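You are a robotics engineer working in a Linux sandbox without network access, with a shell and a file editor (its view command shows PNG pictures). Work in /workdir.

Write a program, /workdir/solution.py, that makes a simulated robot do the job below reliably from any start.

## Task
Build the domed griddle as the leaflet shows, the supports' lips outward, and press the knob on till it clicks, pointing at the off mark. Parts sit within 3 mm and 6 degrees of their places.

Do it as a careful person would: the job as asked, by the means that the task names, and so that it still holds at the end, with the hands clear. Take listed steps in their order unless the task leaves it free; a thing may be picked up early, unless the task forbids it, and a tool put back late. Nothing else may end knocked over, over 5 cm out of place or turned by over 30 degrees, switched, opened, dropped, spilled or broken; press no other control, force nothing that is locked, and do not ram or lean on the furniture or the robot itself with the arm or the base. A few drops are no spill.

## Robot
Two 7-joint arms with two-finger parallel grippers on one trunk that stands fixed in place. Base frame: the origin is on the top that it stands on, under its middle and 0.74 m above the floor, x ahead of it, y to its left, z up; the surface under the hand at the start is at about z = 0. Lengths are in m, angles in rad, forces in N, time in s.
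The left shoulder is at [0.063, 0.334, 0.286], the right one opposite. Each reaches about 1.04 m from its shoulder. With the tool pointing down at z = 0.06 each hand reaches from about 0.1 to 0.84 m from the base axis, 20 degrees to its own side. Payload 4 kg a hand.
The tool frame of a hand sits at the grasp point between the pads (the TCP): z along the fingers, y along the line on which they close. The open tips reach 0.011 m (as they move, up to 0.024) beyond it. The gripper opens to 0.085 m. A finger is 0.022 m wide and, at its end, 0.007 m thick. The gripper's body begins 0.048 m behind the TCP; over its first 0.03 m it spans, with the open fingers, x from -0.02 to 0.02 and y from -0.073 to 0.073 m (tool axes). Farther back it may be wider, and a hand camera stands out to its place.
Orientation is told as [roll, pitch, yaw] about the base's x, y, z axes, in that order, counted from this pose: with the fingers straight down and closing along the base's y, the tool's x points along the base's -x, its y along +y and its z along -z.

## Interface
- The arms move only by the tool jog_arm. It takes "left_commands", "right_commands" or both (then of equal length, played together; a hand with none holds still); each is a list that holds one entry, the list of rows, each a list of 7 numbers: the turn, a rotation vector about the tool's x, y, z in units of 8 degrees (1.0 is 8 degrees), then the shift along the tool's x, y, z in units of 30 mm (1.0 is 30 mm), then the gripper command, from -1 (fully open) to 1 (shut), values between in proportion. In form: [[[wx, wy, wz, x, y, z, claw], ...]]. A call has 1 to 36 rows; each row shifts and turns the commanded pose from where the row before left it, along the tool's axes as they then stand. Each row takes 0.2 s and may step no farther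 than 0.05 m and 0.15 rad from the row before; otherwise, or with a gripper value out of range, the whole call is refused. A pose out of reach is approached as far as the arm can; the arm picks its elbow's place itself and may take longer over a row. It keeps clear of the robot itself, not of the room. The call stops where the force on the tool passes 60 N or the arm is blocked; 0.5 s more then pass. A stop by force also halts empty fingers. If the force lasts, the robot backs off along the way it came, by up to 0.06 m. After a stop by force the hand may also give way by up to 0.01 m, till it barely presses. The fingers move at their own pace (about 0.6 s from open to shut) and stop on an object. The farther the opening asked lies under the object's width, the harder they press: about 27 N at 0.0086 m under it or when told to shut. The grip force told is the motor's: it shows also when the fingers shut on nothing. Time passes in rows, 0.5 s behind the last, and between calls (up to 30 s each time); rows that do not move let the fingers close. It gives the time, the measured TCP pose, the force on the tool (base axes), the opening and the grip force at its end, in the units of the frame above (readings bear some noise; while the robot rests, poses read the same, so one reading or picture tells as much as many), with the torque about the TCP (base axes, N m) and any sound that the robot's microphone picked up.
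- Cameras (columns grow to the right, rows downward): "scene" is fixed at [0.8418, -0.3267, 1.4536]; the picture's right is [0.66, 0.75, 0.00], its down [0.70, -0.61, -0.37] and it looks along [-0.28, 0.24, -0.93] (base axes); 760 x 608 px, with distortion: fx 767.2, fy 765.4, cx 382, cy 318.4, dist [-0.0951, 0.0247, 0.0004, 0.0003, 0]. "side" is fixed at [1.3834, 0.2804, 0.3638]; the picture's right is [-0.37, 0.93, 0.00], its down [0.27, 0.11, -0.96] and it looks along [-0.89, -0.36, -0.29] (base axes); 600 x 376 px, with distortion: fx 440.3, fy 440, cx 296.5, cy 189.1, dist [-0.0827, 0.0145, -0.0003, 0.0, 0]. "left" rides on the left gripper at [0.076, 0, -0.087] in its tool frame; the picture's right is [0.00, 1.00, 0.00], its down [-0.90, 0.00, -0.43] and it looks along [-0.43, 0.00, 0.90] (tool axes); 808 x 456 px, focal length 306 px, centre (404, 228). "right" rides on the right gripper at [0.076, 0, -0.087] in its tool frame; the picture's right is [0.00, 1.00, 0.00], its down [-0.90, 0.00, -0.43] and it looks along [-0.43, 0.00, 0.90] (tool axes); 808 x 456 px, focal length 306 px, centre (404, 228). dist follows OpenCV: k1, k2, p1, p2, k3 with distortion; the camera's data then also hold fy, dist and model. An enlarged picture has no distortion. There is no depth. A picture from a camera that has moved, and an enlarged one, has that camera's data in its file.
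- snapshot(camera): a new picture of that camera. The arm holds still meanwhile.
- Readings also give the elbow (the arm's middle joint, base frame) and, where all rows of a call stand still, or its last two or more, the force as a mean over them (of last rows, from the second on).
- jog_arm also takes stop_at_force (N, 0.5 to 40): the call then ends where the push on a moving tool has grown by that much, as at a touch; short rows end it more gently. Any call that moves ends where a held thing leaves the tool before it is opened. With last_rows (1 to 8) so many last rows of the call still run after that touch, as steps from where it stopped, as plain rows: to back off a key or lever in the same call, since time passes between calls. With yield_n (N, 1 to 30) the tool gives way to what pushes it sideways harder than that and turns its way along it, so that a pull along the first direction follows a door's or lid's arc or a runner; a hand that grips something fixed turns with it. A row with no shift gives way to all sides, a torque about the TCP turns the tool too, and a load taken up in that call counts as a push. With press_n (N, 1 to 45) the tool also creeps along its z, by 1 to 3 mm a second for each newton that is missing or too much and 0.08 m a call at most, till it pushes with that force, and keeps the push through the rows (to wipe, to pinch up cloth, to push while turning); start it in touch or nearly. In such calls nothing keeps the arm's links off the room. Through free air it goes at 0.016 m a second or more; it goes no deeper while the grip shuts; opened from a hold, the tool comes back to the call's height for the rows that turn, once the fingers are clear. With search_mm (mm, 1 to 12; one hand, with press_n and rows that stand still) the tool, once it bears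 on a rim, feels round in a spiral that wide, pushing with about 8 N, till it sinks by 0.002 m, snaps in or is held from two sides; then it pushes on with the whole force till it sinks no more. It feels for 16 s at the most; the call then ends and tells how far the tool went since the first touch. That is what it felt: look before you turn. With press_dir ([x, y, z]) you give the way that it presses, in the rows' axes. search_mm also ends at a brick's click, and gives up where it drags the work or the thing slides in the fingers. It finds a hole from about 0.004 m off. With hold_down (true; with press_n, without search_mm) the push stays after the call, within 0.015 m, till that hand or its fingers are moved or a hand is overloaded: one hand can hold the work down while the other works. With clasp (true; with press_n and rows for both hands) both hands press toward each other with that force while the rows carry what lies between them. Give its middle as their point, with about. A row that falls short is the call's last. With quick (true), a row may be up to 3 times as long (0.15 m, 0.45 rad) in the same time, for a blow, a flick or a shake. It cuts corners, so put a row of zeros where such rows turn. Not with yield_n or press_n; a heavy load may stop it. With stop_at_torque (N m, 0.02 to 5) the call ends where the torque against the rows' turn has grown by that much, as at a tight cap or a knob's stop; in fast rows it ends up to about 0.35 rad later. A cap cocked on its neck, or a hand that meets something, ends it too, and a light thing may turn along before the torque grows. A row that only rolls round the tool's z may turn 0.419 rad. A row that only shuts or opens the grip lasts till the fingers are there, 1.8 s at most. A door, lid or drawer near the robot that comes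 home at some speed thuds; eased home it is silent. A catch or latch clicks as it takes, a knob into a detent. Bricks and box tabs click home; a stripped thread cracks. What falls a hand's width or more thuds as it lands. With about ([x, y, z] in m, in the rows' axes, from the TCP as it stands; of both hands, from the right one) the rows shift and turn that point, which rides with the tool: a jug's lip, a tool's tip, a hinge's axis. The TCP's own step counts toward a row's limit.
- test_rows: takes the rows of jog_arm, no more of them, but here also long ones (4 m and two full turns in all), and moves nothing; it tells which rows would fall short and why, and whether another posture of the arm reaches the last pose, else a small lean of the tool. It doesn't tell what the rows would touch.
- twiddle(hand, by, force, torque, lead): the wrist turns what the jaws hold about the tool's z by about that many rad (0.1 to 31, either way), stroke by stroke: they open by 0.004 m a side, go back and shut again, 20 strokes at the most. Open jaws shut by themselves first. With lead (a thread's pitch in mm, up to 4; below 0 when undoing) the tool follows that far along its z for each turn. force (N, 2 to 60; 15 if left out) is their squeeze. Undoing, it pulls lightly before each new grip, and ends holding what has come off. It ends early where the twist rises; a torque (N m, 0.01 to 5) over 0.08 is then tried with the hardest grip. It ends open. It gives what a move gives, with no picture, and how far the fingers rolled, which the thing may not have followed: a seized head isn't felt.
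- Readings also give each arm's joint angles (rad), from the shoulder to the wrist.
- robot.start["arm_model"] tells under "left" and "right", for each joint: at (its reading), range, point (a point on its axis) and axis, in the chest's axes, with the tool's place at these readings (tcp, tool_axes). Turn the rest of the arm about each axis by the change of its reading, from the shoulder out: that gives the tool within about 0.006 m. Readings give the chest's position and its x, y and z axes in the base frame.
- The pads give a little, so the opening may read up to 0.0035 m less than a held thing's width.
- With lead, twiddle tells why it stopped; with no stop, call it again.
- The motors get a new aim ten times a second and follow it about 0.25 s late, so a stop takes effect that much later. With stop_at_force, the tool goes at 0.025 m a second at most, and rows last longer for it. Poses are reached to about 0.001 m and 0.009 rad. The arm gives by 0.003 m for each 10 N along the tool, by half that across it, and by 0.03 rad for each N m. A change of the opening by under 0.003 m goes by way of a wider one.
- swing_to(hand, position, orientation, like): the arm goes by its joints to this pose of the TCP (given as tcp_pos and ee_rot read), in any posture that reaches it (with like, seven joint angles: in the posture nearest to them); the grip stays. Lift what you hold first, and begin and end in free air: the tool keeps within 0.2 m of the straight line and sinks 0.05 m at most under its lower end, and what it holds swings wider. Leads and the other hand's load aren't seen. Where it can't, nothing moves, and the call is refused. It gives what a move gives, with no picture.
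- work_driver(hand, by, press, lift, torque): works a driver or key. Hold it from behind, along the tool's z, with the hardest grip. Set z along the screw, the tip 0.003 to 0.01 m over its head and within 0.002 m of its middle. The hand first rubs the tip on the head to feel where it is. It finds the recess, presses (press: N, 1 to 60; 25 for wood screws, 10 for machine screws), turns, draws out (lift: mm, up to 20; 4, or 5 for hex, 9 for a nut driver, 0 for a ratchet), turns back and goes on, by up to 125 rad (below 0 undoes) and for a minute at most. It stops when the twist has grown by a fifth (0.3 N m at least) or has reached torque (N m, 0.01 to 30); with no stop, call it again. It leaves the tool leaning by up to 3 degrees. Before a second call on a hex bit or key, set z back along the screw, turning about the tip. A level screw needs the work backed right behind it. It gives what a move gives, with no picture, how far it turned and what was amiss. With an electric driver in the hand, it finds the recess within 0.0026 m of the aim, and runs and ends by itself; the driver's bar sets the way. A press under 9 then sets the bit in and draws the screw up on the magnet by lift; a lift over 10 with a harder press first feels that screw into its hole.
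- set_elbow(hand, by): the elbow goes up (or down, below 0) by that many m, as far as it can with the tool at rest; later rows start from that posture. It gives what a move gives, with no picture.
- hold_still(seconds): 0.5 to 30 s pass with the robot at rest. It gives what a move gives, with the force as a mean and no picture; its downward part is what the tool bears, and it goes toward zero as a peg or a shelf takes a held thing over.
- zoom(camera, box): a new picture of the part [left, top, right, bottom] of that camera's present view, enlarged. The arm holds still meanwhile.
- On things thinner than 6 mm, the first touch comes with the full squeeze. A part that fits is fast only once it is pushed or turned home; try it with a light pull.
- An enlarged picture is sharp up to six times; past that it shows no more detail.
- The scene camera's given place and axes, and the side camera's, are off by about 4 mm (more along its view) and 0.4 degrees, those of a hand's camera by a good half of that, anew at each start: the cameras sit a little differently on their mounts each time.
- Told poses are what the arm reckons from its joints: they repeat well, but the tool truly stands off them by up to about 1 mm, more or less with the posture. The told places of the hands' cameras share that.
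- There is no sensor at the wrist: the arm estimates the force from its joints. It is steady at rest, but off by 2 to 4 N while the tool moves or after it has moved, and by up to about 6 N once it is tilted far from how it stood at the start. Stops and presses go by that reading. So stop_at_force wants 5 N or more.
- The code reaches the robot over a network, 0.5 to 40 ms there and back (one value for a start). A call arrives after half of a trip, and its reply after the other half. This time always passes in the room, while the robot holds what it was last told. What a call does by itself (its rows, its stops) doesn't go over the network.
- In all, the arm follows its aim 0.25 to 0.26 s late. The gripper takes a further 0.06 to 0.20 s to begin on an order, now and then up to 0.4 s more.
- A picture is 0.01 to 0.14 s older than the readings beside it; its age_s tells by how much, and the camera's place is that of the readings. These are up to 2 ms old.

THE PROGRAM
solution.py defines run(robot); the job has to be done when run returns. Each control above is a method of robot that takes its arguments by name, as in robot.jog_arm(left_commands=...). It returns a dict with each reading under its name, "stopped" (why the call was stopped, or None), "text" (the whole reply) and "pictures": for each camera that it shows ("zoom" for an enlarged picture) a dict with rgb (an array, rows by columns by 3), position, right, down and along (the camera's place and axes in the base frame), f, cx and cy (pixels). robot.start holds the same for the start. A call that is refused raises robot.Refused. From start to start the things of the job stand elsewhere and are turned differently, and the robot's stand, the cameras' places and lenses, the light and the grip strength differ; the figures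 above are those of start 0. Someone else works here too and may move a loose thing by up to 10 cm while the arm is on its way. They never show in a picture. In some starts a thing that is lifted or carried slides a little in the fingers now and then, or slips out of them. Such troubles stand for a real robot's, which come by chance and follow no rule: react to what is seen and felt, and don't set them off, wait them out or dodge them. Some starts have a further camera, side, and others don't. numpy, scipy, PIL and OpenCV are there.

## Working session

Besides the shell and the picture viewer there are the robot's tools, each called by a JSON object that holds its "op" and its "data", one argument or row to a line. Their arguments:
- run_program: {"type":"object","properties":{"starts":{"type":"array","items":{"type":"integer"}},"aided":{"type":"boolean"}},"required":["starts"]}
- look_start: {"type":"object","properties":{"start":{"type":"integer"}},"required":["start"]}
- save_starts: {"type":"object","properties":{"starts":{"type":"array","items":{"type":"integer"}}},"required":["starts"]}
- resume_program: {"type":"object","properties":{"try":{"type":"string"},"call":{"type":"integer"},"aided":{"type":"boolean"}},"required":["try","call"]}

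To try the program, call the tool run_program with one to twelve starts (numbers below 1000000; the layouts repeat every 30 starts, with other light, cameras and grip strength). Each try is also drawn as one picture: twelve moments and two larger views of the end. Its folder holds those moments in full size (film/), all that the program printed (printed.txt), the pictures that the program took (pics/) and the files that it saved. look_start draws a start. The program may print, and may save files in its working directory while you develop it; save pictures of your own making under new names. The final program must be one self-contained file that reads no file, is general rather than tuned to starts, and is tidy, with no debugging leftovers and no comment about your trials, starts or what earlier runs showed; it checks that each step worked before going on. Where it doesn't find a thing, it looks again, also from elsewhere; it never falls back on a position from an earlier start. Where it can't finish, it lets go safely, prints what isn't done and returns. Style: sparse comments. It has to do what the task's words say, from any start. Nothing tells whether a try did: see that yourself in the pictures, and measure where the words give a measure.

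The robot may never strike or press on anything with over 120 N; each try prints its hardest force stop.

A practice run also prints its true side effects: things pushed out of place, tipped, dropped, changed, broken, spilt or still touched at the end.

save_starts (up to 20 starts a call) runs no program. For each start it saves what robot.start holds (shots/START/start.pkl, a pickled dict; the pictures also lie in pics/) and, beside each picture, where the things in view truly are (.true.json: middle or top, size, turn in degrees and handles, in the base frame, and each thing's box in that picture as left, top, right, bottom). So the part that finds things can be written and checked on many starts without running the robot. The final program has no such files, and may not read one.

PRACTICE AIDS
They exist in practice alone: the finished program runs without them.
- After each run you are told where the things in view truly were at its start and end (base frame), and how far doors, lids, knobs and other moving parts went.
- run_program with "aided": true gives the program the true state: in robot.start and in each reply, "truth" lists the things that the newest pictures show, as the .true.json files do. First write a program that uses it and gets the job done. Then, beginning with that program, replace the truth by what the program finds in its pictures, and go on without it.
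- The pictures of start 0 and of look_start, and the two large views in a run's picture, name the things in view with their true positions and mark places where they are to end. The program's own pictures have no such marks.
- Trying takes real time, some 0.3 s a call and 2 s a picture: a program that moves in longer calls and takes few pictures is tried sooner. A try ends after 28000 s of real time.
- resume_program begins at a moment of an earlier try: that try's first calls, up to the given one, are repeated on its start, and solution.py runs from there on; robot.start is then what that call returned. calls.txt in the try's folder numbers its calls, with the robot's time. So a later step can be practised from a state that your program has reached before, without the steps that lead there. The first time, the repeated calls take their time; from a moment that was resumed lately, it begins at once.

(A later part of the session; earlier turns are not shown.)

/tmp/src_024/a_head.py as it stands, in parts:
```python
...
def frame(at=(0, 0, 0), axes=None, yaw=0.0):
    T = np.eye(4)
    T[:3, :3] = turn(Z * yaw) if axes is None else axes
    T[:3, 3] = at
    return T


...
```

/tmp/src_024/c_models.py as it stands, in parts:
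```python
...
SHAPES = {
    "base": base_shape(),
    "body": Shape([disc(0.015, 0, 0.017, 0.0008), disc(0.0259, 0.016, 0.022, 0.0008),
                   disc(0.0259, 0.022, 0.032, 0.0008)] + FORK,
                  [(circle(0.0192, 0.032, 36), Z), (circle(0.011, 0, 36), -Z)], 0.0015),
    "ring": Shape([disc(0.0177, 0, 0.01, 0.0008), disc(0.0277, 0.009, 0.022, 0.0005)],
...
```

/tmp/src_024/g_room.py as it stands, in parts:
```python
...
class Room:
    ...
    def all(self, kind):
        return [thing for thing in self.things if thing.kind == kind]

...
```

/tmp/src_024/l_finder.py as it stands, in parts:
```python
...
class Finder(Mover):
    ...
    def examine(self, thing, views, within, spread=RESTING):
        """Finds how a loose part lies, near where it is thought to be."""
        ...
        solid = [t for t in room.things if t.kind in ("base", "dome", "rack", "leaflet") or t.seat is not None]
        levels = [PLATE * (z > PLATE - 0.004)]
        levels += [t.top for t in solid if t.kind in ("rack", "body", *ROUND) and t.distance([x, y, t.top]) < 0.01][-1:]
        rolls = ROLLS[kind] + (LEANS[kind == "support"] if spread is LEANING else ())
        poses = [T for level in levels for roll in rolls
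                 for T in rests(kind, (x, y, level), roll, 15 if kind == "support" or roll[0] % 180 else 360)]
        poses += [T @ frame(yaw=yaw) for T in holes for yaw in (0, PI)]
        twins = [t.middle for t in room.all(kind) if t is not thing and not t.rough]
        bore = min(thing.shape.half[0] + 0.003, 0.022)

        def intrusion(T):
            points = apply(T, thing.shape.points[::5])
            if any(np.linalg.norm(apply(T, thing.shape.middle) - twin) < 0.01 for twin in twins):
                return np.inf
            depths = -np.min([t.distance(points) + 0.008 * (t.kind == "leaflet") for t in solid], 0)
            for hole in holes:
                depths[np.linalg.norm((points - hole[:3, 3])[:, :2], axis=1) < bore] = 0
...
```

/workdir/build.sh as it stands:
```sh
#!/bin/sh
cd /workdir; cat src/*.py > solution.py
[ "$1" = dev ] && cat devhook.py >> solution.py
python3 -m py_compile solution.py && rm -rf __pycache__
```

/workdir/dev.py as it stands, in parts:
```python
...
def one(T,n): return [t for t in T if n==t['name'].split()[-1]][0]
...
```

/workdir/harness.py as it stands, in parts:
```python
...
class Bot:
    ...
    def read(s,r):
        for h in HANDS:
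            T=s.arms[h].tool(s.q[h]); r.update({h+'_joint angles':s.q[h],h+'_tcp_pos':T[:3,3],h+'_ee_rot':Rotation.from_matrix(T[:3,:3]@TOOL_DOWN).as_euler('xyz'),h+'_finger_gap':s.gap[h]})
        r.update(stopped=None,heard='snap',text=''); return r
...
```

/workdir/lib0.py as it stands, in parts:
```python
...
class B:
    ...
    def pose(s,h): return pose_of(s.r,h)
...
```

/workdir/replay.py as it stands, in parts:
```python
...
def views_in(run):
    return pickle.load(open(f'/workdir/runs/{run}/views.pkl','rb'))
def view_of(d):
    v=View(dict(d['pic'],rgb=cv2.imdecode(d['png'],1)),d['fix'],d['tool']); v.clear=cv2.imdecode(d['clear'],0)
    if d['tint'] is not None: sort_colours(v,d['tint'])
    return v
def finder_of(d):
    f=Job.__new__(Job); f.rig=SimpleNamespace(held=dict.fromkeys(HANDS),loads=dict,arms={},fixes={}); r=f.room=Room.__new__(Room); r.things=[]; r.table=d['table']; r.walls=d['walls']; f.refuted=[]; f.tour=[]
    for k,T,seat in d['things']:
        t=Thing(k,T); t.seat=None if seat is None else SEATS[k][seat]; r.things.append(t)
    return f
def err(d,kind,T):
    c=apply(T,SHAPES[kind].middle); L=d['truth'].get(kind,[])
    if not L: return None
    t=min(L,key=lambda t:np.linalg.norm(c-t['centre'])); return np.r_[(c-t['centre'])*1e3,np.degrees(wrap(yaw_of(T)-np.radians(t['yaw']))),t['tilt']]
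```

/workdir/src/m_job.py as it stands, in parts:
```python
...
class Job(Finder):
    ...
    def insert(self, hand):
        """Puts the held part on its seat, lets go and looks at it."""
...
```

```bash
cd /workdir && cat lg.sh; cat replay.py; cat src/e_find.py
```

```text
#!/bin/sh
# lg.sh run from to : log lines between call numbers
awk -v a=$2 -v b=$3 '{n=substr($0,2,3)+0} n>=a && n<=b' runs/$1/log.txt | grep -v "examine.*False.*edg0.[012]" | sed -e 's/  */ /g; s/\[ /[/g; s/ \]/]/g; s/^\[\([0-9]*\) [0-9.]*\]/\1/; s/ up\[-\?0\. -\?0\. 1\.\]//; s/ [0-9.]*s$//; s/ q\[.*//' | cut -c1-${4:-170}
from dev import *
G=load(); globals().update(G)
np.set_printoptions(precision=2,suppress=True,linewidth=170)
def views_in(run):
    return pickle.load(open(f'/workdir/runs/{run}/views.pkl','rb'))
def view_of(d):
    v=View(dict(d['pic'],rgb=cv2.imdecode(d['png'],1)),d['fix'],d['tool']); v.clear=cv2.imdecode(d['clear'],0)
    if d['tint'] is not None: sort_colours(v,d['tint'])
    return v
def finder_of(d):
    f=Job.__new__(Job); f.rig=SimpleNamespace(held=dict.fromkeys(HANDS),loads=dict,arms={},fixes={}); r=f.room=Room.__new__(Room); r.things=[]; r.table=d['table']; r.walls=d['walls']; f.refuted=[]; f.tour=[]
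    for k,T,seat in d['things']:
        t=Thing(k,T); t.seat=None if seat is None else SEATS[k][seat]; r.things.append(t)
    return f
def err(d,kind,T):
    c=apply(T,SHAPES[kind].middle); L=d['truth'].get(kind,[])
    if not L: return None
    t=min(L,key=lambda t:np.linalg.norm(c-t['centre'])); return np.r_[(c-t['centre'])*1e3,np.degrees(wrap(yaw_of(T)-np.radians(t['yaw']))),t['tilt']]
# ---------------------------------------------------------------- finding things by colour

# Mean and spread of red over green, blue over green and brightness (logarithms), counted from the table's.
COLOURS = {
    "blue": ((0.0, 0.0, -0.1), (0.06, 0.06, 0.45)),
    "pale": ((0.17, -0.16, 0.1), (0.06, 0.07, 0.3)),
    "dark": ((0.18, -0.16, -1.0), (0.08, 0.09, 0.3)),
    "red": ((0.9, -0.15, -0.9), (0.25, 0.12, 0.4)),
    "brass": ((0.4, -1.05, -0.35), (0.12, 0.25, 0.45)),
    "wood": ((0.42, -0.48, -0.2), (0.08, 0.1, 0.35)),
}


def tints(rgb):
    red, green, blue = cv2.split(np.log(cv2.GaussianBlur(rgb, (3, 3), 0).astype("f4") + 8))
    return cv2.merge([red - green, blue - green, green])


def table_tint(view):
    """The table's tint in a wide picture, or None if too little of it shows."""
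    seen = tints(view.rgb)[::3, ::3][view.clear[::3, ::3] > 0]
    seen = seen[seen[:, 2] > np.percentile(seen[:, 2], 90) - 0.9]
    blue = seen[:, 1] - seen[:, 0]
    low, high = np.percentile(blue, [8, 96])
    return np.median(seen[blue > high - 0.13], 0) if high - low > 0.25 else None


def sort_colours(view, table):
    """Gives each pixel a vote from -1 to 1 for each colour."""
    tint = tints(view.rgb) - table
    odds = [1 / (1 + (((tint - np.float32(mean)) / np.float32(spread)) ** 2).sum(-1) / 6) ** 4
            for mean, spread in COLOURS.values()]
    total = sum(odds) + 1e-12
    view.colours = {name: 2 * p / total - 1 for name, p in zip(COLOURS, odds)}


def votes(views, colour, points):
    """The views' joint vote for that colour at the points; 0 where none sees them."""
    total, weights = 0, 0.03
    for view in views:
        pixels = view.project(points)
        weight = view.holds(pixels) * sample(view.clear, pixels) * unit(view.eye - points)[..., 2].clip(0) ** 3
        total, weights = total + weight * sample(view.colours[colour], pixels), weights + weight
    return np.float32(total / weights)


def patch(xs, ys, z, counts=(5, 5)):
    return corners(np.linspace(*xs, counts[0]), np.linspace(*ys, counts[1]), [z])


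def border(half, z, count=8):
    return np.vstack([patch((-half[0], half[0]), (-half[1], half[1]), z, c) for c in ((count, 2), (2, count))])


def round_probes(colour, inner, outer, z):
    return [(colour, 0.55, circle(inner, z, 12)), (colour, -0.3, circle(outer, z, 16)),
            ("blue", 0.15, circle(outer, z, 16))]


# For each kind: the turn after which it looks the same, and level patches as (colour, weight, points).
PROBES = {
    "table": (PI, [("blue", 0.25, border(TABLE_HALF - 0.012, 0, 16)), ("blue", 0.15, border(TABLE_HALF - 0.06, 0)),
                   ("blue", -0.3, border(TABLE_HALF + 0.012, 0, 16)), ("blue", -0.3, border(TABLE_HALF + 0.06, 0))]),
    "leaflet": (2 * PI, [("pale", 0.25, patch((-0.2, 0.2), (-0.088, -0.088), 0.018, (12, 1))),
                         ("blue", -0.25, patch((-0.2, 0.2), (-0.06, -0.06), 0.066, (12, 1))),
                         ("blue", -0.15, patch((-0.2, 0.2), (-0.02, -0.02), 0.135, (12, 1))),
                         ("blue", 0.15, patch((-0.2, 0.2), (-0.115, -0.115), 0, (12, 1))),
                         ("blue", 0.2, patch((-0.225, 0.225), (-0.095, -0.06), 0.03, (2, 4)))]),
    "base": (2 * PI, [("pale", 0.3, patch((-0.104, 0.104), (-0.062, 0.128), PLATE, (6, 6))),
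                      ("dark", 0.25, patch((-0.09, 0.09), (-0.126, -0.086), PLATE, (8, 3))),
                      ("dark", 0.15, np.array([apply(T, 0.008 * X) for T in SOCKETS]) + 0.05 * Z),
                      ("blue", 0.3, border(PLATE_HALF + 0.022, 0.02))]),
    "dome": (PI, [("dark", 0.45, circle(0.085, 0.025, 16)), ("blue", 0.25, circle(0.122, 0.005, 16)),
                  ("wood", 0.3, patch((-0.13, 0.13), (-0.026, 0.026), 0.025, (2, 5)))]),
    "rack": (PI, [("wood", 0.65, patch((-0.072, 0.072), (-0.01, 0.01), 0.016, (10, 2))),
                  ("wood", -0.35, border((0.092, 0.03), 0.016))]),
    "body": (0, round_probes("pale", 0.021, 0.04, 0.028)),
    "ring": (0, round_probes("brass", 0.021, 0.038, 0.02)),
    "cap": (0, round_probes("dark", 0.021, 0.038, 0.015)),
    "knob": (0, round_probes("dark", 0.009, 0.026, 0.017)),
    "support": (0, [("red", 1.0, circle(0.004, 0.025, 8))]),
}


def scan(kind, views, centre, half, cell, allowed=None, count=1):
    """The likeliest poses of a thing in a square round centre, as (score, pose), the best first."""
    period, probes = PROBES[kind]
    size = max(np.linalg.norm(points[:, :2], axis=1).max() for _, _, points in probes)
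    pad, n = int(size / cell) + 2, 2 * int(half / cell) + 1
    steps = (np.arange(n + 2 * pad) - n // 2 - pad) * cell
    grid = np.stack(np.meshgrid(centre[0] + steps, centre[1] + steps, [0]), -1)[:, :, 0]
    maps = {}
    for colour, _, points in probes:
        if (colour, points[0, 2]) not in maps:
            maps[colour, points[0, 2]] = votes(views, colour, grid + points[0, 2] * Z)
    grid = grid[pad:-pad, pad:-pad]
    best, best_yaw = np.full((n, n), -1, "f4"), np.zeros((n, n))
    for yaw in np.linspace(0, period, int(period * size / cell / 1.5) + 1, endpoint=False):
        score = np.zeros((n, n), "f4")
        for colour, weight, points in probes:
            image = maps[colour, points[0, 2]]
            cells = np.round(points @ turn(-yaw * Z) / cell).astype(int) + pad
            score += weight / len(points) * sum(image[j:j + n, i:i + n] for i, j, _ in cells)
        if allowed:
            score[~allowed(grid, yaw)] = -1
        best_yaw[score > best] = yaw
        best = np.maximum(best, score)
    best = cv2.GaussianBlur(best, (3, 3), 0.6)
    found = []
    for _ in range(count):
        at = np.unravel_index(best.argmax(), best.shape)
        found.append((float(best[at]), frame(grid[at], yaw=best_yaw[at])))
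        best[np.linalg.norm(grid - grid[at], axis=-1) < max(size, 0.032)] = -1
    return found


def leaning_dome(views, near, random):
    """The likeliest pose of a dome that may lean on something, bred from ever closer random guesses."""
    bars = patch((-0.13, 0.13), (-0.028, 0.028), 0.022, (2, 7))
    beside = np.vstack([bars * [0.87, 1, 1], bars * [1.13, 1, 1], patch((-0.13, 0.13), (-0.043, 0.043), 0.022, (2, 2))])
    probes = (("dark", 0.25, circle(0.09, 0.012, 24)), ("dark", -0.2, circle(0.11, 0.005, 24)),
              ("wood", 0.4, bars), ("wood", -0.15, beside))
    spread, best = np.array([0.04, 0.04, 0.04, 0.25, 0.25, 0.4]), np.array([[*near[:2, 3], 0.05, 0, 0, yaw_of(near)]])
    for k in range(14):
        x = random.normal(random.choice(best, 4000), spread * 0.78**k)
        x[:, 2:5] = x[:, 2:5].clip((0, -0.6, -0.6), (0.12, 0.6, 0.6))
        poses = np.tile(np.eye(4), (len(x), 1, 1))
        poses[:, :3, :3], poses[:, :3, 3] = Rotation.from_euler("xyz", x[:, 3:]).as_matrix(), x[:, :3]
        score = sum(w * votes(views, colour, apply_each(poses, points)).mean(1) for colour, w, points in probes)
        best = x[np.argsort(-score)[:100]]
    return poses[score.argmax()]


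# ---------------------------------------------------------------- small parts from close by

PAINT = {"body": "pale", "ring": "brass", "cap": "dark", "knob": "dark", "support": "red"}
LEVEL = (0.004, 0.004, 0.0003, 0.002, 0.002, 0.03)
RESTING = (0.003, 0.003, 0.0004, 0.01, 0.01, 0.2)
SEATED = (0.002, 0.002, 0.0004, 0.03, 0.03, 0.1)
HELD = (0.003, 0.003, 0.003, 0.02, 0.02, 0.02)
LEANING = (0.003, 0.003, 0.004, 0.2, 0.2, 0.2)
# The ways in which each part can lie, as turns in degrees.
ROLLS = {
    "body": (0 * X, 90 * X, 180 * X, 56 * X),
    "ring": (0 * X, 90 * X, 180 * X),
    "cap": (0 * X, 90 * X, 180 * X),
    "knob": (0 * X, 90 * X, 180 * X),
    "support": (0 * X, 90 * X, -90 * X, 90 * Y, -90 * Y),
}
# The turns in which a disc, or a support, can lean on something.
LEANS = (tuple(angle * X for angle in (20, 40, 70, 110, 140, 160)),
         tuple(angle * axis for angle in (25, 50, 70, 110, 130) for axis in (X, -X, Y, -Y)))


class Sighting(SimpleNamespace):
    """A pose, with the shares of colour and of edges that speak for it."""

    def __bool__(self):
        return bool(self.edges > 0.35 and self.colour > -0.65 and max(self.colour, 0) + 2.5 * self.edges > 1.4)


def rests(kind, at, roll, step):
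    """The part, rolled, lying on a level with its middle over the point; turned round in steps of degrees."""
    shape, R = SHAPES[kind], turn(np.radians(roll))
    middle = shape.middle * [kind != "body", 1, 1]
    lying = frame(np.r_[-(R @ middle)[:2], -(shape.vertices @ R[2]).min()], R)
    return [frame(at, yaw=np.radians(yaw)) @ lying for yaw in range(0, 360, step)]


class Matcher:
    """Lays a part's outline and edges over a shrunk view, to see where they agree with it."""

    def __init__(self, kind, view, at, within):
        self.kind, self.shape, self.view = kind, SHAPES[kind], view
        self.shrink = max(1, round(view.scale(at) / 1300))
        self.scale = view.scale(at) / self.shrink
        self.pad = round((within + 0.1) * self.scale)
        small = [cv2.resize(image, None, fx=1 / self.shrink, fy=1 / self.shrink, interpolation=cv2.INTER_AREA)
                 for image in (view.colours[PAINT[kind]] * view.clear, view.smooth(0.5 + 0.5 * self.shrink))]
        dx, dy = (cv2.Sobel(small[1], -1, *order, scale=1 / 8) for order in ((1, 0), (0, 1)))
        power = (dx**2 + dy**2).sum(-1)
        self.vote, self.lines = np.pad(small[0], self.pad), []
        for angle in np.arange(8) * PI / 8:
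            across = ((dx * np.float32(np.cos(angle)) + dy * np.float32(np.sin(angle))) ** 2).sum(-1)
            lines = (across / (power + 1e-9)) ** 4 * power / (power + 0.025**2)
            self.lines.append(np.pad(cv2.GaussianBlur(lines, (0, 0), 0.8), self.pad))

    def slide(self, T, within):
        """The best place for the pose within that distance on its level: score, colour share, pose."""
        view, shape, reach = self.view, self.shape, round(within * self.scale)
        pixels = (view.project(apply(T, shape.vertices)) + 0.5) / self.shrink - 0.5
        low, high = np.int32(pixels.min(0)) - 4, np.int32(pixels.max(0)) + 5
        (left, top), (right, bottom) = low + self.pad - reach, high + self.pad + reach
        _, pixels, normals = edge_samples(shape, T, view)
        if min(left, top) < 0 or right > self.vote.shape[1] or bottom > self.vote.shape[0] or len(pixels) < 25:
            return -1.0, 0.0, T
        stamp = view.draw(np.zeros((high - low)[::-1], "f4"), [apply(T, s) for s in shape.solids], 1, self.shrink, low)
        rim = 0.4 * (cv2.dilate(stamp, np.ones((5, 5))) - stamp)
        colour = cv2.matchTemplate(self.vote[top:bottom, left:right], stamp - rim, cv2.TM_CCORR) - rim.sum()
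        cells = np.round((pixels + 0.5) / self.shrink - 0.5).astype(int) + self.pad - reach
        ways = np.round(np.arctan2(normals[:, 1], normals[:, 0]) * 8 / PI).astype(int) % 8
        n = 2 * reach + 1
        edges = sum(self.lines[k][j:j + n, i:i + n] for (i, j), k in zip(cells, ways))
        worth = (0.5 if self.kind == "support" else 0.06) / (shape.radius * self.scale) ** 2
        score = (edges - 0.25 * len(cells)) / len(shape.points) + worth * colour
        j, i = np.unravel_index(score.argmax(), score.shape)
        middle = apply(T, shape.middle)
        moved = view.on_level(view.project(middle) + np.array([i - reach, j - reach]) * self.shrink, middle[2])
        return score[j, i], colour[j, i] / stamp.sum(), shifted(T, moved - middle)


def pointer_light(view, T):
    """How much brighter a knob's pointer shows than its flanks, in units of a fair contrast; 1 if it is turned away."""
    if unit(view.eye - T[:3, 3]) @ T[:3, 2] < 0.3:
        return 1
    stripe, flanks = (patch((-x, x), (0.004, 0.012), POINTER[0, 2], (n, 6)) for x, n in ((0.0015, 5), (0.004, 2)))
    light, dark = (sample(view.smooth(1), view.project(apply(T, points))).mean() for points in (stripe, flanks))
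    return (light - dark) / 0.2


def identify(kind, views, poses, within, spread=RESTING, intrusion=lambda T: 0):
    """The best of the poses, each slid over the last view and then fitted to all of them.

    intrusion(T) tells how deep the part would be in other things.
    """
    shape, tried, best = SHAPES[kind], [], Sighting(score=-9, colour=0, edges=0, pose=poses[0])
    matchers = [Matcher(kind, view, apply(poses[0], shape.middle), within) for view in views]

    def score(T):
        marked = sum(np.clip(pointer_light(view, T) - 1, -1, 1) for view in views if kind == "knob")
        return sum(matcher.slide(T, 0.001)[0] for matcher in matchers) + 0.02 * (T[2, 2] > 0.9) + 0.05 * marked

    def spin_score(T):
        return pointer_light(views[-1], T) if kind == "knob" else matchers[-1].slide(T, 0)[0]

    for _, _, T in sorted((matchers[-1].slide(T, within) for T in poses), key=lambda f: -f[0] - 0.02 * f[2][2, 2]):
        fresh = len(tried) < (7 if kind == "support" else 4) and all(apart(T, U)[1] > 0.5 for U in tried)
        if fresh and intrusion(T) < 0.003 + spread[2]:
            tried.append(T)
            T = fit_pose(shape, matchers[-1].slide(T, 0.003)[2], views, spread, COARSE[2:])[0]
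            if kind in ("body", "knob"):
                spun = [U for yaw in np.radians(range(0, 360, 5)) if intrusion(U := T @ frame(yaw=yaw)) < 0.003]
                T = max(spun, key=spin_score, default=T)
            T, share = fit_pose(shape, T, views, spread, FINE)
            if score(T) > best.score and intrusion(T) < 0.003:
                best = Sighting(score=score(T), colour=matchers[-1].slide(T, 0)[1], edges=share, pose=T)
    return best
```

```bash
cd /workdir && ls runs | tail -30; grep -n -i "trouble\|clearly" runs/026_start81/log.txt | head -20
```

```text
024_start102
024_start103
024_start104
024_start105
024_start106
024_start107
024_start108
024_start109
024_start110
024_start111
024_start112
024_start113
025_start102
025_start103
025_start106
025_start109
025_start110
025_start111
025_start113
026_start72
026_start74
026_start75
026_start76
026_start77
026_start78
026_start79
026_start80
026_start81
026_start82
026_start85
136:[ 95  180.5] ! take the support doesn't show clearly
137:[ 95  180.5] ! fit_part the support doesn't show clearly
```

```bash
cd /workdir && ./lg.sh 026_start81 72 110 200; cat devhook.py | head -90
```

```text
72 measure_base [543.7 11.1 0.2] yaw-94.1 ERR[-0.3 -0.9 2.7] dyaw-0.1 tilt0 share0.80
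73 . jog_a 3 l[566.3 10.5 113.1] F[-0.4 -1.1 -1.7] g0.056 
75 in_hand cap change 0.9mm 0.4deg ERR[0.6 0.1 1.2] dyaw-135.9 tilt1
75 measure_base [543.6 11. 0.] yaw-94.1 ERR[-0.4 -1. 2.5] dyaw-0.1 tilt0 share0.81
76 . jog_a 3 l[565.8 10. 104.1] F[-1.1 0.8 -0.4] g0.056 
76 settle [0.2 0.3 0.1] [0.12 0.05 0.17]
77 . jog_a 11 stop_=7 l[565.6 9.5 93.] F[-1.5 0.7 0.8] g0.056 STOP in row 10 (left hand): touch 
77 lower True [-0. -0.2 1.]
78 . jog_a 1 l[565.6 9.5 93.] F[-0.6 1.2 1.] g0.066 
79 . jog_a 6 l[565.6 10. 158.1] F[0.5 1. 0.3] g0.0664 
80 sits cap True off [-0.2 -0.5 0.2] yaw179.6 up[-0.01 0.01 1.] col0.78 edg0.78 ERR[-0.3 -0.2 0.3] dyaw-151.5 tilt0
80 > fit_part support
80 plan_move support left goal[523.5 97.1 40.9] yaw115.9 c2.3 w0.0132 lean0
80 > study support
81 . swing 0 l[239.9 -178.8 141.2] F[-1. 0. 0.3] g0.0664 dq0.01 
82 rack fit [220.8 -191.1 0.] yaw0.1 share0.39
82 examine support True col0.91 edg0.53 [261.7 -289.6 -0.] yaw30.3 ERR[0.7 -0.5 -0.2] dyaw5.3 tilt0
82 examine support True col0.82 edg0.64 [187.7 -294.2 -0.] yaw-46.4 ERR[-0.3 -1.2 -0.2] dyaw1.6 tilt0
83 examine support True col0.84 edg0.73 [220. -185.8 5.1] yaw0.2 ERR[-0.1 -0.9 -0.1] dyaw0.2 tilt0
83 plan_move support left goal[523.5 97.1 40.9] yaw115.9 c1.9 w0.0132 lean0
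83 > take
84 . jog_a 1 l[240.3 -178.8 141.1] F[-0.8 0.5 0.2] g0.026 
85 . swing 0 l[220. -186.1 114.2] F[-1.2 -0.1 0.] g0.026 dq0.00 
86 examine support True col0.44 edg0.41 [245.3 -186.5 27.] yaw-2.4 up[-1. 0. -0.] ERR[-0.5 -1.1 -4.1] dyaw-2.4 tilt0
86 plan_move support left goal[663.3 2.4 41.] yaw-4.1 c6.1 w0.0132 lean50
87 . jog_a 1 l[220. -186. 114.9] F[-1.1 -0.1 -0.1] g0.026 
88 . swing 0 r[560.2 -192.3 532.] F[1.6 -1.1 -0.2] g0.066 dq0.06 
88 route left 2
89 . swing 0 l[256.4 -109.8 144.6] F[-1.8 1.8 1.2] g0.0264 dq0.01 
90 . swing 0 l[183. -185.7 115.1] F[-0.8 2.5 -0.5] g0.0264 dq0.03 
91 examine support True col0.63 edg0.45 [212.1 -185.2 16.] yaw179.6 ERR[-7.9 -0.2 10.8] dyaw179.6 tilt0
91 plan_move support left goal[523.5 97.1 40.9] yaw115.9 c2.0 w0.0132 lean10
92 . jog_a 1 l[183.5 -185.5 115.1] F[-1. 2.3 0.1] g0.0264 
92 route left 2
93 . swing 0 l[349.5 -19.3 115.1] F[-0.5 0.6 0.8] g0.0264 dq0.02 
94 . swing 0 l[217. -185.5 114.6] F[-0.5 0.9 0.7] g0.0264 dq0.01 
95 examine support True col0.87 edg0.79 [219.7 -185.7 5.] yaw1.1 ERR[-0.2 -0.7 -0.1] dyaw1.1 tilt0
95 plan_move support left goal[523.5 97.1 40.9] yaw115.9 c2.0 w0.0132 lean10
95 ! take the support doesn't show clearly
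95 ! fit_part the support doesn't show clearly
95 > fit_part support
95 plan_move support left goal[523.5 97.1 40.9] yaw115.9 c2.0 w0.0218 lean0
95 > study support
96 . swing 0 r[586.9 -184.9 747.7] F[1.5 -1.2 -1.6] g0.066 dq0.06 
97 . swing 0 l[294.1 -278. 140.5] F[-0.4 0.4 -0.2] g0.0264 dq0.02 
98 rack fit [220. -189.2 0.] yaw0.1 share0.41
98 examine support True col0.77 edg0.62 [219.4 -185.8 5.] yaw-0.2 ERR[-0.6 -0.9 -0.1] dyaw-0.2 tilt0
98 examine support True col0.58 edg0.68 [186.3 -293.9 -0.] yaw-48.0 ERR[-1.8 -0.9 -0.2] dyaw-0.0 tilt0
99 examine support True col0.87 edg0.74 [261.2 -289.6 -0.] yaw25.3 ERR[0.2 -0.5 -0.2] dyaw0.3 tilt0
99 plan_move support left goal[523.5 97.1 40.9] yaw115.9 c2.0 w0.0218 lean0
99 > take
100 . jog_a 1 l[293.8 -278. 140.9] F[-0.5 -0.1 -0.3] g0.0352 
100 route left 2
101 . swing 0 l[197.2 -319.9 141.4] F[1.1 0.4 -0.5] g0.0352 dq0.03 
102 . swing 0 l[260.8 -289.9 115.] F[-1.3 0.5 0.7] g0.0352 dq0.01 
103 examine support True col0.90 edg0.87 [260.8 -289. -0.] yaw25.6 ERR[-0.2 0. -0.2] dyaw0.6 tilt0
104 . jog_a 1 l[261.7 -288.6 114.6] F[-1.3 0.4 1.2] g0.0352 
105 . jog_a 15 stop_=7 l[261.5 -288.6 47.1] F[-0.4 0.3 1.2] g0.0352 
106 . jog_a 1 l[261.6 -288.5 47.2] F[-0.7 0.2 1.5] g0.022 
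107 . jog_a 6 l[261.4 -288.8 115.] F[-0.4 0.4 -1.1] g0.0 STOP in row 6 (left hand): the held thing left the tool 
107 ! take the support slipped out of the fingers
107 ! fit_part the support slipped out of the fingers
108 . jog_a 1 l[261.4 -288.8 114.8] F[-0.2 0.6 -1.] g0.012 
108 > fit_part support
110 . swing 0 l[280.1 198.2 238.8] F[-0.5 -0.4 -0.4] g0.012 dq0.01 


# ================= dev tracing =================
import pickle, time, traceback
np.set_printoptions(precision=4, suppress=True, linewidth=200)
LOG = open("log.txt", "w")
DEV = SimpleNamespace(truth={}, rig=None, n=0, views=[], calls=0)
def log(*a):
    print(f"[{DEV.calls:3d} {DEV.rig.state['clock'] if DEV.rig else 0:6.1f}]", *a, file=LOG, flush=True)
def mm(v): return np.round(np.array(v) * 1e3, 1)
def ps(T): return f"{mm(T[:3,3])} yaw{np.degrees(yaw_of(T)):.1f} up{np.round(T[2,:3],2)}"
class Spy:
    def __init__(s, robot): s.robot = robot; s.start = robot.start; s.Refused = robot.Refused; s.note(robot.start)
    def note(s, r):
        for t in r.get("truth", []) or []:
            k = t["name"].split()[-1]
            L = DEV.truth.setdefault(k, [])
            L[:] = [u for u in L if k == "support" and np.linalg.norm(np.array(u["centre"]) - t["centre"]) > 0.01] + [t]
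    def __getattr__(s, name):
        def f(**k):
            DEV.calls += 1
            try: r = getattr(s.robot, name)(**k)
            except s.robot.Refused as e: log("REFUSED", name, e, {a: np.round(b, 2) for a, b in k.items() if a in ("position", "like")}, k.get("hand"), [DEV.rig.joints(h) for h in HANDS]); raise
            s.note(r)
            if name == "test_rows": log("  . test", r["text"][:200])
            elif name not in ("zoom", "snapshot"):
                hs = [h for h in HANDS if h + "_commands" in k or k.get("hand") == h]
                o = {a: b for a, b in k.items() if "commands" not in a and a not in ("position", "orientation", "like", "hand", "press_dir")}
                n = max([len(k[h + "_commands"][0]) for h in HANDS if h + "_commands" in k] + [0])
                log("  .", name[:5], n, *[f"{a[:5]}={b}" for a, b in o.items()], *[f"{h[0]}{mm(r[h+'_tcp_pos'])} F{np.round(r[h+'_ft_force'],1)} g{r[h+'_finger_gap']}" for h in hs],
                    f"dq{np.abs(np.array(k['like'])-r[k['hand']+'_joint angles']).max():.2f}" if "like" in k else "", "STOP " + r["stopped"].split(";")[0][8:110].replace("the force on the tool changed by as much as was asked", "touch") if r["stopped"] else "", "HEARD " + str(r["heard"]) if r.get("heard") else "",
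                    *[l[:200] for l in r["text"].split("\n") if not l.startswith(("left", "right", "clock", "chest", "heard", "stopped")) and l.strip()], *[l[:200] for l in r["text"].split("\n") if "short" in l])
            return r
        return f
def versus(kind, T):
    c = apply(T, SHAPES[kind].middle); L = DEV.truth.get(kind, [])
    if not L: return ""
    t = min(L, key=lambda t: np.linalg.norm(c - t["centre"]))
    return f" ERR{mm(c - t['centre'])} dyaw{np.degrees(wrap(yaw_of(T) - np.radians(t['yaw']))):.1f} tilt{t['tilt']}"
def trace(owner, name, show=None):
    f = getattr(owner, name) if owner else globals()[name]
    def g(*a, **k):
        t0 = time.process_time()
        if not show: log(">", name, *[x.kind if isinstance(x, Thing) else x for x in a[1:] if isinstance(x, (Thing, str))])
        try: r = f(*a, **k)
        except Trouble as e: log("!", name, e); raise
        except Exception: log("!!!", traceback.format_exc()); raise
        if show: log(name, show(r, *a, **k), f"{time.process_time()-t0:.1f}s")
        return r
    setattr(owner, name, g) if owner else globals().__setitem__(name, g)
def draw_fit(tag, shape, T, view):
    im = view.rgb.copy(); im[view.clear == 0] = im[view.clear == 0] // 4 * 3 + np.array([0, 0, 60], "u1")
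    for u in edge_samples(shape, T, view)[1]: cv2.circle(im, (int(u[0] * 16), int(u[1] * 16)), 12, (0, 255, 0), -1, cv2.LINE_AA, 4)
    DEV.n += 1; cv2.imwrite(f"f{DEV.calls:03d}_{DEV.n:03d}_{tag}.jpg", im[..., ::-1], [cv2.IMWRITE_JPEG_QUALITY, 88])
def kind_of(shape): return [k for k, s in SHAPES.items() if s is shape][0]
_view = Rig.view
def dump_things(): return [(t.kind, t.pose, None if t.seat is None else [s is t.seat for s in SEATS[t.kind]].index(True)) for t in DEV.room.things]
def view(self, camera, picture, wide=True):
    DEV.rig = self; v = DEV.last = _view(self, camera, picture, wide); v.tag = DEV.calls
    pic = {k: x for k, x in picture.items() if k != "rgb"}
    DEV.views.append(dict(call=DEV.calls, camera=camera, pic=pic, png=cv2.imencode(".png", picture["rgb"])[1], clear=cv2.imencode(".png", v.clear)[1], fix=self.fixes.get(camera), tool=v.tool, tint=self.tints.get(camera), wide=wide,
                          held={h: (l.thing.kind, l.grip) for h, l in self.held.items() if l}, things=dump_things(), table=DEV.room.table, walls=DEV.room.walls, q={h: self.joints(h) for h in HANDS}, truth={k: list(x) for k, x in DEV.truth.items()}))
    return v
Rig.view = view
_room = Room.__init__
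def room_init(self, rig): _room(self, rig); DEV.room = self; DEV.rig = rig
Room.__init__ = room_init
def show_examine(r, s, thing, views, *a, **k):
    draw_fit("ex_" + thing.kind, thing.shape, r.pose, views[-1])
    return f"{thing.kind} {bool(r)} col{r.colour:.2f} edg{r.edges:.2f} {ps(r.pose)}{versus(thing.kind, r.pose)}"
trace(Finder, "examine", show_examine)
def show_base(r, s, views, *a, **k):
    b = s.room.one("base"); draw_fit("base", b.shape, b.pose, views[-1]); return f"{ps(b.pose)}{versus('base', b.pose)} share{DEV.share:.2f}"
trace(Finder, "measure_base", show_base)
_fe = fit_edges
def fit_edges(*a, **k):
    r = _fe(*a, **k); DEV.share = r[1]; DEV.x = r[0]; return r
_fp = fit_round
def fit_round(shape, T, views, *a, **k):
    r = _fp(shape, T, views, *a, **k)
    log(kind_of(shape), "fit", ps(r[0]), versus(kind_of(shape), r[0]), f"share{r[1]:.2f}")
    if shape is SHAPES["dome"]:
        for v in views: draw_fit("dome", shape, r[0], v)
    return r
_id = identify
def identify(*a, **k): DEV.seen = _id(*a, **k); return DEV.seen
_cal = Finder.calibrate
def cal(s, hand):
    new = hand not in s.rig.fixes; _cal(s, hand)
    if new: log("calibrate", hand, mm(DEV.x[:3]), np.degrees(DEV.x[3:6]), f"share{DEV.share:.2f}", ps(s.room.one("base").pose), versus("base", s.room.one("base").pose))
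```

```bash
cd /workdir && export OMP_NUM_THREADS=1 OPENBLAS_NUM_THREADS=1 && cat dev.py | head -30 && cat > /tmp/t81.py <<'E'
import sys; sys.path.insert(0,'/workdir')
from replay import *
V=views_in('026_start81')
print(SHAPES['support'].half, SHAPES['knob'].half)
for d in V:
    if d['call'] in (86,91,95):
        f=finder_of(d); v=view_of(d)
        t=min(f.room.all('support'),key=lambda t:np.linalg.norm(t.middle-[0.22,-0.186,0.03]))
        t.pose=frame((0.220,-0.1858,0.0051)); t.rough=False
        s=f.examine(t,[v],0.012); print(d['call'],bool(s),s.edges,s.colour,err(d,'support',s.pose), f.room.one('rack').pose[:3,3])
E
python3 /tmp/t81.py; sed -i 's/bore = min(thing.shape.half\[0\] + 0.003, 0.022)/bore = min(thing.shape.half[0] + 0.008, 0.022)/' src/l_finder.py; ./build.sh; python3 /tmp/t81.py
```

```text
import json,glob,pickle,sys,numpy as np,cv2
from PIL import Image
from mont import mont
STARTS=sorted([int(x.split('/')[-1]) for x in glob.glob('/workdir/shots/*')])
def start(s): return pickle.load(open(f'/workdir/shots/{s}/start.pkl','rb'))
def truth(s):
    T={}
    for f in glob.glob(f'/workdir/shots/{s}/pics/*.true.json'):
        for t in json.load(open(f))['things']: T[(t['name'],tuple(t['centre']))]=t
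    return [t for k,t in sorted(T.items())]
def one(T,n): return [t for t in T if n==t['name'].split()[-1]][0]
def loadpic(f):
    d=json.load(open(f[:-4]+'.json')); d['rgb']=np.array(Image.open(f).convert('RGB')); return d
def lastrun(k=1): return sorted(glob.glob('/workdir/runs/*'))[-k]
def load(*names):
    g={}
    for f in sorted(glob.glob('/workdir/src/*.py')):
        if not names or f.split('/')[-1][0] in names: exec(compile(open(f).read(),f,'exec'),g)
    return g
def overlay(g,view,items,col=(0,255,0),up=1):
    im=cv2.resize(view.rgb,None,fx=up,fy=up,interpolation=cv2.INTER_CUBIC)
    for sh,T in items:
        p,px,n=g['edge_samples'](sh,T,view)
        for u in (px+.5)*up-.5: cv2.circle(im,(int(u[0]*16),int(u[1]*16)),10,col,-1,cv2.LINE_AA,4)
    return im
def rect(view,T,xs,ys,res):
    u,v=np.meshgrid(np.arange(xs[0],xs[1],res),np.arange(ys[1],ys[0],-res))
    P=np.stack([u,v,0*u],-1)@T[:3,:3].T+T[:3,3]; uv=view.project(P).astype('f4')
    return cv2.remap(view.rgb,uv,None,cv2.INTER_LINEAR)
def grid(im,xs,ys,res,step):
[0.01 0.01 0.03] [0.02 0.02 0.01]
86 True 0.41122281551361084 0.4364338 [-0.55 -1.08 -4.1  -1.87  0.  ] [ 0.22 -0.2  -0.  ]
91 True 0.7717134952545166 0.7356725 [ 1.02 -0.39  0.02  0.61  0.  ] [ 0.22 -0.2  -0.  ]
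95 True 0.7893407940864563 0.87322265 [-0.18 -0.75 -0.01  1.03  0.  ] [ 0.22 -0.2  -0.  ]
[0.01 0.01 0.03] [0.02 0.02 0.01]
86 True 0.7993559241294861 0.9007796 [-0.33 -1.12 -0.14  1.22  0.  ] [ 0.22 -0.2  -0.  ]
91 True 0.7717134952545166 0.7356725 [ 1.02 -0.39  0.02  0.61  0.  ] [ 0.22 -0.2  -0.  ]
95 True 0.7893407940864563 0.87322265 [-0.18 -0.75 -0.01  1.03  0.  ] [ 0.22 -0.2  -0.  ]
```

```bash
cd /workdir && ./build.sh && awk 'length>120' solution.py | head; python3 - <<'E'
import ast,re,collections
s=open('/workdir/solution.py').read()
t=ast.parse(s)
defs=set()
for n in ast.walk(t):
    if isinstance(n,(ast.FunctionDef,ast.ClassDef)): defs.add(n.name)
    if isinstance(n,ast.Name) and isinstance(n.ctx,ast.Store): defs.add(n.id)
    if isinstance(n,ast.arg): defs.add(n.arg)
    if isinstance(n,ast.Attribute) and isinstance(n.ctx,ast.Store): defs.add(n.attr)
    if isinstance(n,(ast.Import,ast.ImportFrom)):
        for a in n.names: defs.add((a.asname or a.name).split('.')[0])
c=collections.Counter(re.findall(r'\w+',s))
print([d for d in defs if c[d]<2])
print(len(s.splitlines()))
E
grep -n "open(\|pickle\|truth\|print(" solution.py; grep -n "#" solution.py | cut -c1-170
```

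```text
['run', '__bool__']
2113
2082:            print(f"Trouble: {trouble}")
2109:        print("Not done: " + ", ".join(self.undone()) if self.undone() else "The griddle is built.")
42:# ---------------------------------------------------------------- frames
123:# ---------------------------------------------------------------- shapes
184:# ---------------------------------------------------------------- the things, in metres
255:# The rim of the lip's narrow top shows only as an outline.
258:# Where each part ends, on the base; the supports have a socket each.
300:# ---------------------------------------------------------------- pictures
465:# ---------------------------------------------------------------- finding things by colour
467:# Mean and spread of red over green, blue over green and brightness (logarithms), counted from the table's.
524:# For each kind: the turn after which it looks the same, and level patches as (colour, weight, points).
598:# ---------------------------------------------------------------- small parts from close by
606:# The ways in which each part can lie, as turns in degrees.
614:# The turns in which a disc, or a support, can lean on something.
714:# ---------------------------------------------------------------- arms
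821:# ---------------------------------------------------------------- the room, and ways through it
1021:# ---------------------------------------------------------------- gripping the small parts
1023:# Widths across the part's y and x, height of the grip's middle, how far the tips go past it, their lowest place.
1031:# A support can also be pinched end to end, beside its lip or on it: the widths and the grips' middles.
1033:# The lean (degrees) at which an overturned part is set down: the discs then tip upright, the knob lies on its side.
1172:# ---------------------------------------------------------------- gripping the dome
1264:# ---------------------------------------------------------------- the robot
1413:# ---------------------------------------------------------------- getting about
1478:# ---------------------------------------------------------------- keeping track of things
1480:# How many there are of each kind, and the score from which a sighting counts; big things come first.
1754:# ---------------------------------------------------------------- the job
1756:# How far above its seat a part is still clear of it.
1852:        # Only the wide parts show enough of themselves to tell a swing in the fingers from a slide.
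```

```bash
cd /workdir && cat src/j_rig.py src/k_worker.py; sed -n 1,30p src/a_head.py
```

```text
# ---------------------------------------------------------------- the robot


class Rig:
    """The robot's controls and cameras, spoken to in poses."""

    def __init__(self, robot):
        self.robot, self.state = robot, robot.start
        self.arms = {hand: Arm(self.state["arm_model"][hand], self.state["chest position"]) for hand in HANDS}
        self.lenses = {hand: View(self.state["pictures"][hand]) for hand in HANDS}
        self.claws, self.held = dict.fromkeys(HANDS, -1.0), dict.fromkeys(HANDS)
        self.aims = {hand: self.tool(hand) for hand in HANDS}
        self.fixes, self.tints, self.heard = {}, {}, ""

    def tool(self, hand):
        axes = Rotation.from_euler("xyz", self.state[hand + "_ee_rot"]).as_matrix() @ TOOL_DOWN
        return frame(self.state[hand + "_tcp_pos"], axes)

    def joints(self, hand):
        return np.array(self.state[hand + "_joint angles"], float)

    def gap(self, hand):
        return float(np.clip(self.state[hand + "_finger_gap"], 0, 0.085))

    def loads(self):
        return {hand: load for hand, load in self.held.items() if load}

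    def call(self, control, **arguments):
        """Works a control; returns why it stopped, if it did."""
        try:
            self.state = getattr(self.robot, control)(**arguments)
        except self.robot.Refused as refusal:
            raise Refusal(f"{control} was refused: {refusal}") from None
        self.heard += str(self.state.get("heard", ""))
        for hand, load in self.loads().items():
            if self.gap(hand) < 0.0025:
                self.held[hand], self.aims = None, {hand: self.tool(hand) for hand in HANDS}
                raise Slip(f"the {load.thing.kind} slipped out of the fingers", self.tool(hand)[:3, 3])
        return self.state["stopped"]

    def commands(self, paths):
        commands = {}
        for hand, poses in paths.items():
            steps = [inv(A) @ B for A, B in zip([self.aims[hand], *poses], poses)]
            rows = [np.r_[np.degrees(turn_vector(S[:3, :3])) / 8, S[:3, 3] / 0.03, self.claws[hand]] for S in steps]
            commands[hand + "_commands"] = [np.array(rows).tolist()]
        return commands

    def reaches(self, paths):
        return "fall short" not in self.robot.test_rows(**self.commands(paths))["text"]

    def jog(self, paths, **options):
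        """Takes each hand through its poses, one a row; returns why it stopped, if it did."""
        for first in range(0, len(next(iter(paths.values()))), 36):
            chunks = {hand: poses[first:first + 36] for hand, poses in paths.items()}
            stopped = self.call("jog_arm", **self.commands(chunks), **options)
            for hand, poses in chunks.items():
                distance, angle = apart(poses[-1], self.tool(hand))
                astray = stopped or "press_n" in options or distance > 0.004 or angle > 0.03
                self.aims[hand] = self.tool(hand) if astray else poses[-1]
            if stopped:
                return stopped
        return None

    def move_together(self, ways, stride=0.04, rest=0, **options):
        """Takes each hand along straight lines through its poses, all in step."""
        paths = {hand: [self.aims[hand]] for hand in ways}
        for goals in zip(*ways.values()):
            count = max(len(line(path[-1], goal, stride)) for path, goal in zip(paths.values(), goals))
            for path, goal in zip(paths.values(), goals):
                path += [between(path[-1], goal, (k + 1) / count) for k in range(count)]
        return self.jog({hand: path[1:] + path[-1:] * rest for hand, path in paths.items()}, **options)

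    def move(self, hand, *poses, **options):
        return self.move_together({hand: poses}, **options)

    def press(self, hand, force, **options):
        self.jog({hand: [self.aims[hand]] * 6}, press_n=force, press_dir=(-self.tool(hand)[2, :3]).tolist(), **options)

    def settle(self, hand, T):
        """Brings the tool onto T, and corrects the aim where the arm stays off it."""
        for _ in range(3):
            if self.move(hand, T, stride=0.01, rest=2):
                raise Trouble("the hand met something")
            distance, angle = apart(self.tool(hand), T)
            if distance < 0.0006 and angle < 0.012:
                return
            self.aims[hand] = between(T, self.tool(hand), 0.7)

    def fingers(self, gaps):
        """Opens each hand to its gap; 0 shuts it."""
        self.claws.update({hand: float(np.clip(1 - gap / 0.0425, -1, 1)) for hand, gap in gaps.items()})
        if self.move_together({hand: () for hand in gaps}, rest=1):
            self.move_together({hand: () for hand in gaps}, rest=1)

    def swing(self, hand, goal):
        """Goes to a posture along the straight line of the joints, in legs short enough to stay on it."""
        arm, start = self.arms[hand], self.joints(hand)
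        way = arm.chain(np.linspace(start, goal, 12))[2][:, :3, 3]
        bulge = np.linalg.norm(way - np.linspace(way[0], way[-1], 12), axis=1).max()
        if bulge > 0.14 or way[:, 2].min() < min(way[0, 2], way[-1, 2]) - 0.03:
            self.swing(hand, (start + goal) / 2)
            self.swing(hand, goal)
        elif np.abs(goal - start).max() > 0.01:
            T = arm.tool(goal)
            stopped = self.call("swing_to", hand=hand, position=T[:3, 3].tolist(), like=goal.tolist(),
                                orientation=Rotation.from_matrix(T[:3, :3] @ TOOL_DOWN).as_euler("xyz").tolist())
            self.aims[hand] = self.tool(hand)
            if stopped:
                arm.shunned.append(goal)
                raise Trouble(stopped)

    def view(self, camera, picture, wide=True):
        """The picture as a view, with the arms blanked out and the colours sorted."""
        view = View(picture, self.fixes.get(camera), self.tool(camera) if camera in HANDS else None)
        solids = []
        for hand, arm in self.arms.items():
            centres, radii = arm.balls(arm.chain(self.joints(hand))[0])
            solids += [c + 1.15 * r * BALL for c, r in zip(centres[0], radii)]
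            if hand == camera:
                solids += [apply(view.tool, s) for s in hand_outline(self.gap(hand))]
            else:
                centres, radii = hand_balls(self.gap(hand))
                solids += [c + (r + 0.012) * BALL for c, r in zip(apply(self.tool(hand), centres), radii)]
        view.draw(view.clear, solids, 0)
        tint = table_tint(view) if wide else None
        if tint is not None:
            self.tints[camera] = tint
        if camera in self.tints:
            sort_colours(view, self.tints[camera])
        else:
            view.colours = dict.fromkeys(COLOURS, np.zeros(view.clear.shape, "f4"))
        return view

    def snapshot(self, camera):
        return self.view(camera, self.robot.snapshot(camera=camera)["pictures"][camera])

    def zoom(self, hand, points, margin):
        """An enlarged view that takes in the points with that margin (m) round them."""
        lens = self.lenses[hand]
        lens.pose = self.tool(hand) @ frame(CAMERA_AT, CAMERA_AXES) @ self.fixes.get(hand, np.eye(4))
        pixels = lens.project(np.vstack([points + margin * way for way in BALL]))
        low, high = pixels.min(0), pixels.max(0)
        size = lens.size * np.clip(((high - low) / lens.size).max(), 1 / 6, 1)
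        corner = np.clip((low + high - size) / 2, 0, lens.size - size)
        box = [int(v) for v in (*corner, *(corner + size))]
        return self.view(hand, self.robot.zoom(camera=hand, box=box)["pictures"]["zoom"], wide=False)


# ---------------------------------------------------------------- getting about


class Mover:
    """Moves the arms about the room."""

    def __init__(self, robot):
        self.rig = Rig(robot)
        self.room = Room(self.rig)

    def travel(self, hand, goal):
        """Takes the arm to a posture; False if there is no way."""
        rig, arm = self.rig, self.rig.arms[hand]
        for _ in range(4):
            route = self.room.route(hand, goal)
            if route is None:
                break
            try:
                for q in route:
                    rig.swing(hand, q)
                    if q is not goal and np.abs(np.subtract(*arm.chain([q, rig.joints(hand)])[0])).max() > 0.02:
                        break
                else:
                    return True
            except Refusal:
                break
        arm.shunned.append(goal)
        return False

    def park(self, hand, way, stay):
        """Takes the arm out of the other one's postures: those on its way, and most of all those of its stay."""
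        for _ in range(3):
            goal = self.room.parking(hand, way, stay)
            if np.abs(goal - self.rig.joints(hand)).max() < 0.2 or self.travel(hand, goal):
                return True
        return False

    def reach(self, hand, goal, *later):
        """Like travel, with the other arm making way, also for the postures that are to follow."""
        room, idle, stay = self.room, other(hand), np.array([goal, *later])
        way = np.linspace(self.rig.joints(hand), goal, 6)
        if room.arms_apart(hand, way[1:]).min() < 0.06 or room.arms_apart(hand, stay).min() < 0.1:
            if not self.park(idle, way, stay) and not self.rig.held[hand]:
                self.park(hand, *[self.rig.joints(idle)[None]] * 2)
                self.park(idle, np.linspace(self.rig.joints(hand), goal, 6), stay)
        return self.travel(hand, goal)

    def go(self, hand, goal, *later):
        if not self.reach(hand, goal, *later):
            raise Trouble(f"the {hand} arm has no free way")

    def visit(self, point, distance, hands=HANDS, unlike=()):
        """Brings a hand's camera to bear on the point, from another side than the given views; returns that hand."""
        options = []
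        for hand in hands:
            q, cost = self.room.lookouts(hand, point, distance)
            axes = self.rig.arms[hand].chain(q)[2][:, :3, 0]
            cost = cost + sum(2 * (axes @ view.tool[:3, 0] - 0.1).clip(0) for view in unlike)
            options += [(c, hand, posture) for c, posture in zip(cost, q)]
        for _, hand, q in sorted(options, key=lambda option: option[0])[:40:10]:
            if self.reach(hand, q):
                return hand
        raise Trouble("a place can't be looked at")


"""Builds the domed griddle: burner body, flame ring, cap, three supports, knob, dome."""
import copy
import itertools
from types import SimpleNamespace

import cv2
import numpy as np
from scipy.spatial import ConvexHull
from scipy.spatial.transform import Rotation

PI = np.pi
X, Y, Z = np.eye(3)
HANDS = ("left", "right")
TOOL_DOWN = np.diag([-1.0, 1.0, -1.0])
CAMERA_AT = np.array([0.076, 0.0, -0.087])
CAMERA_AXES = np.array([[0, 1, 0], [-0.9026, 0, -0.4305], [-0.4305, 0, 0.9026]]).T


class Trouble(Exception):
    """A step went wrong; the caller may try it again."""


class Refusal(Trouble):
    """The robot turned a call down; nothing moved."""


class Slip(Trouble):
    """A thing left the fingers."""

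    def __init__(self, message, place):
```

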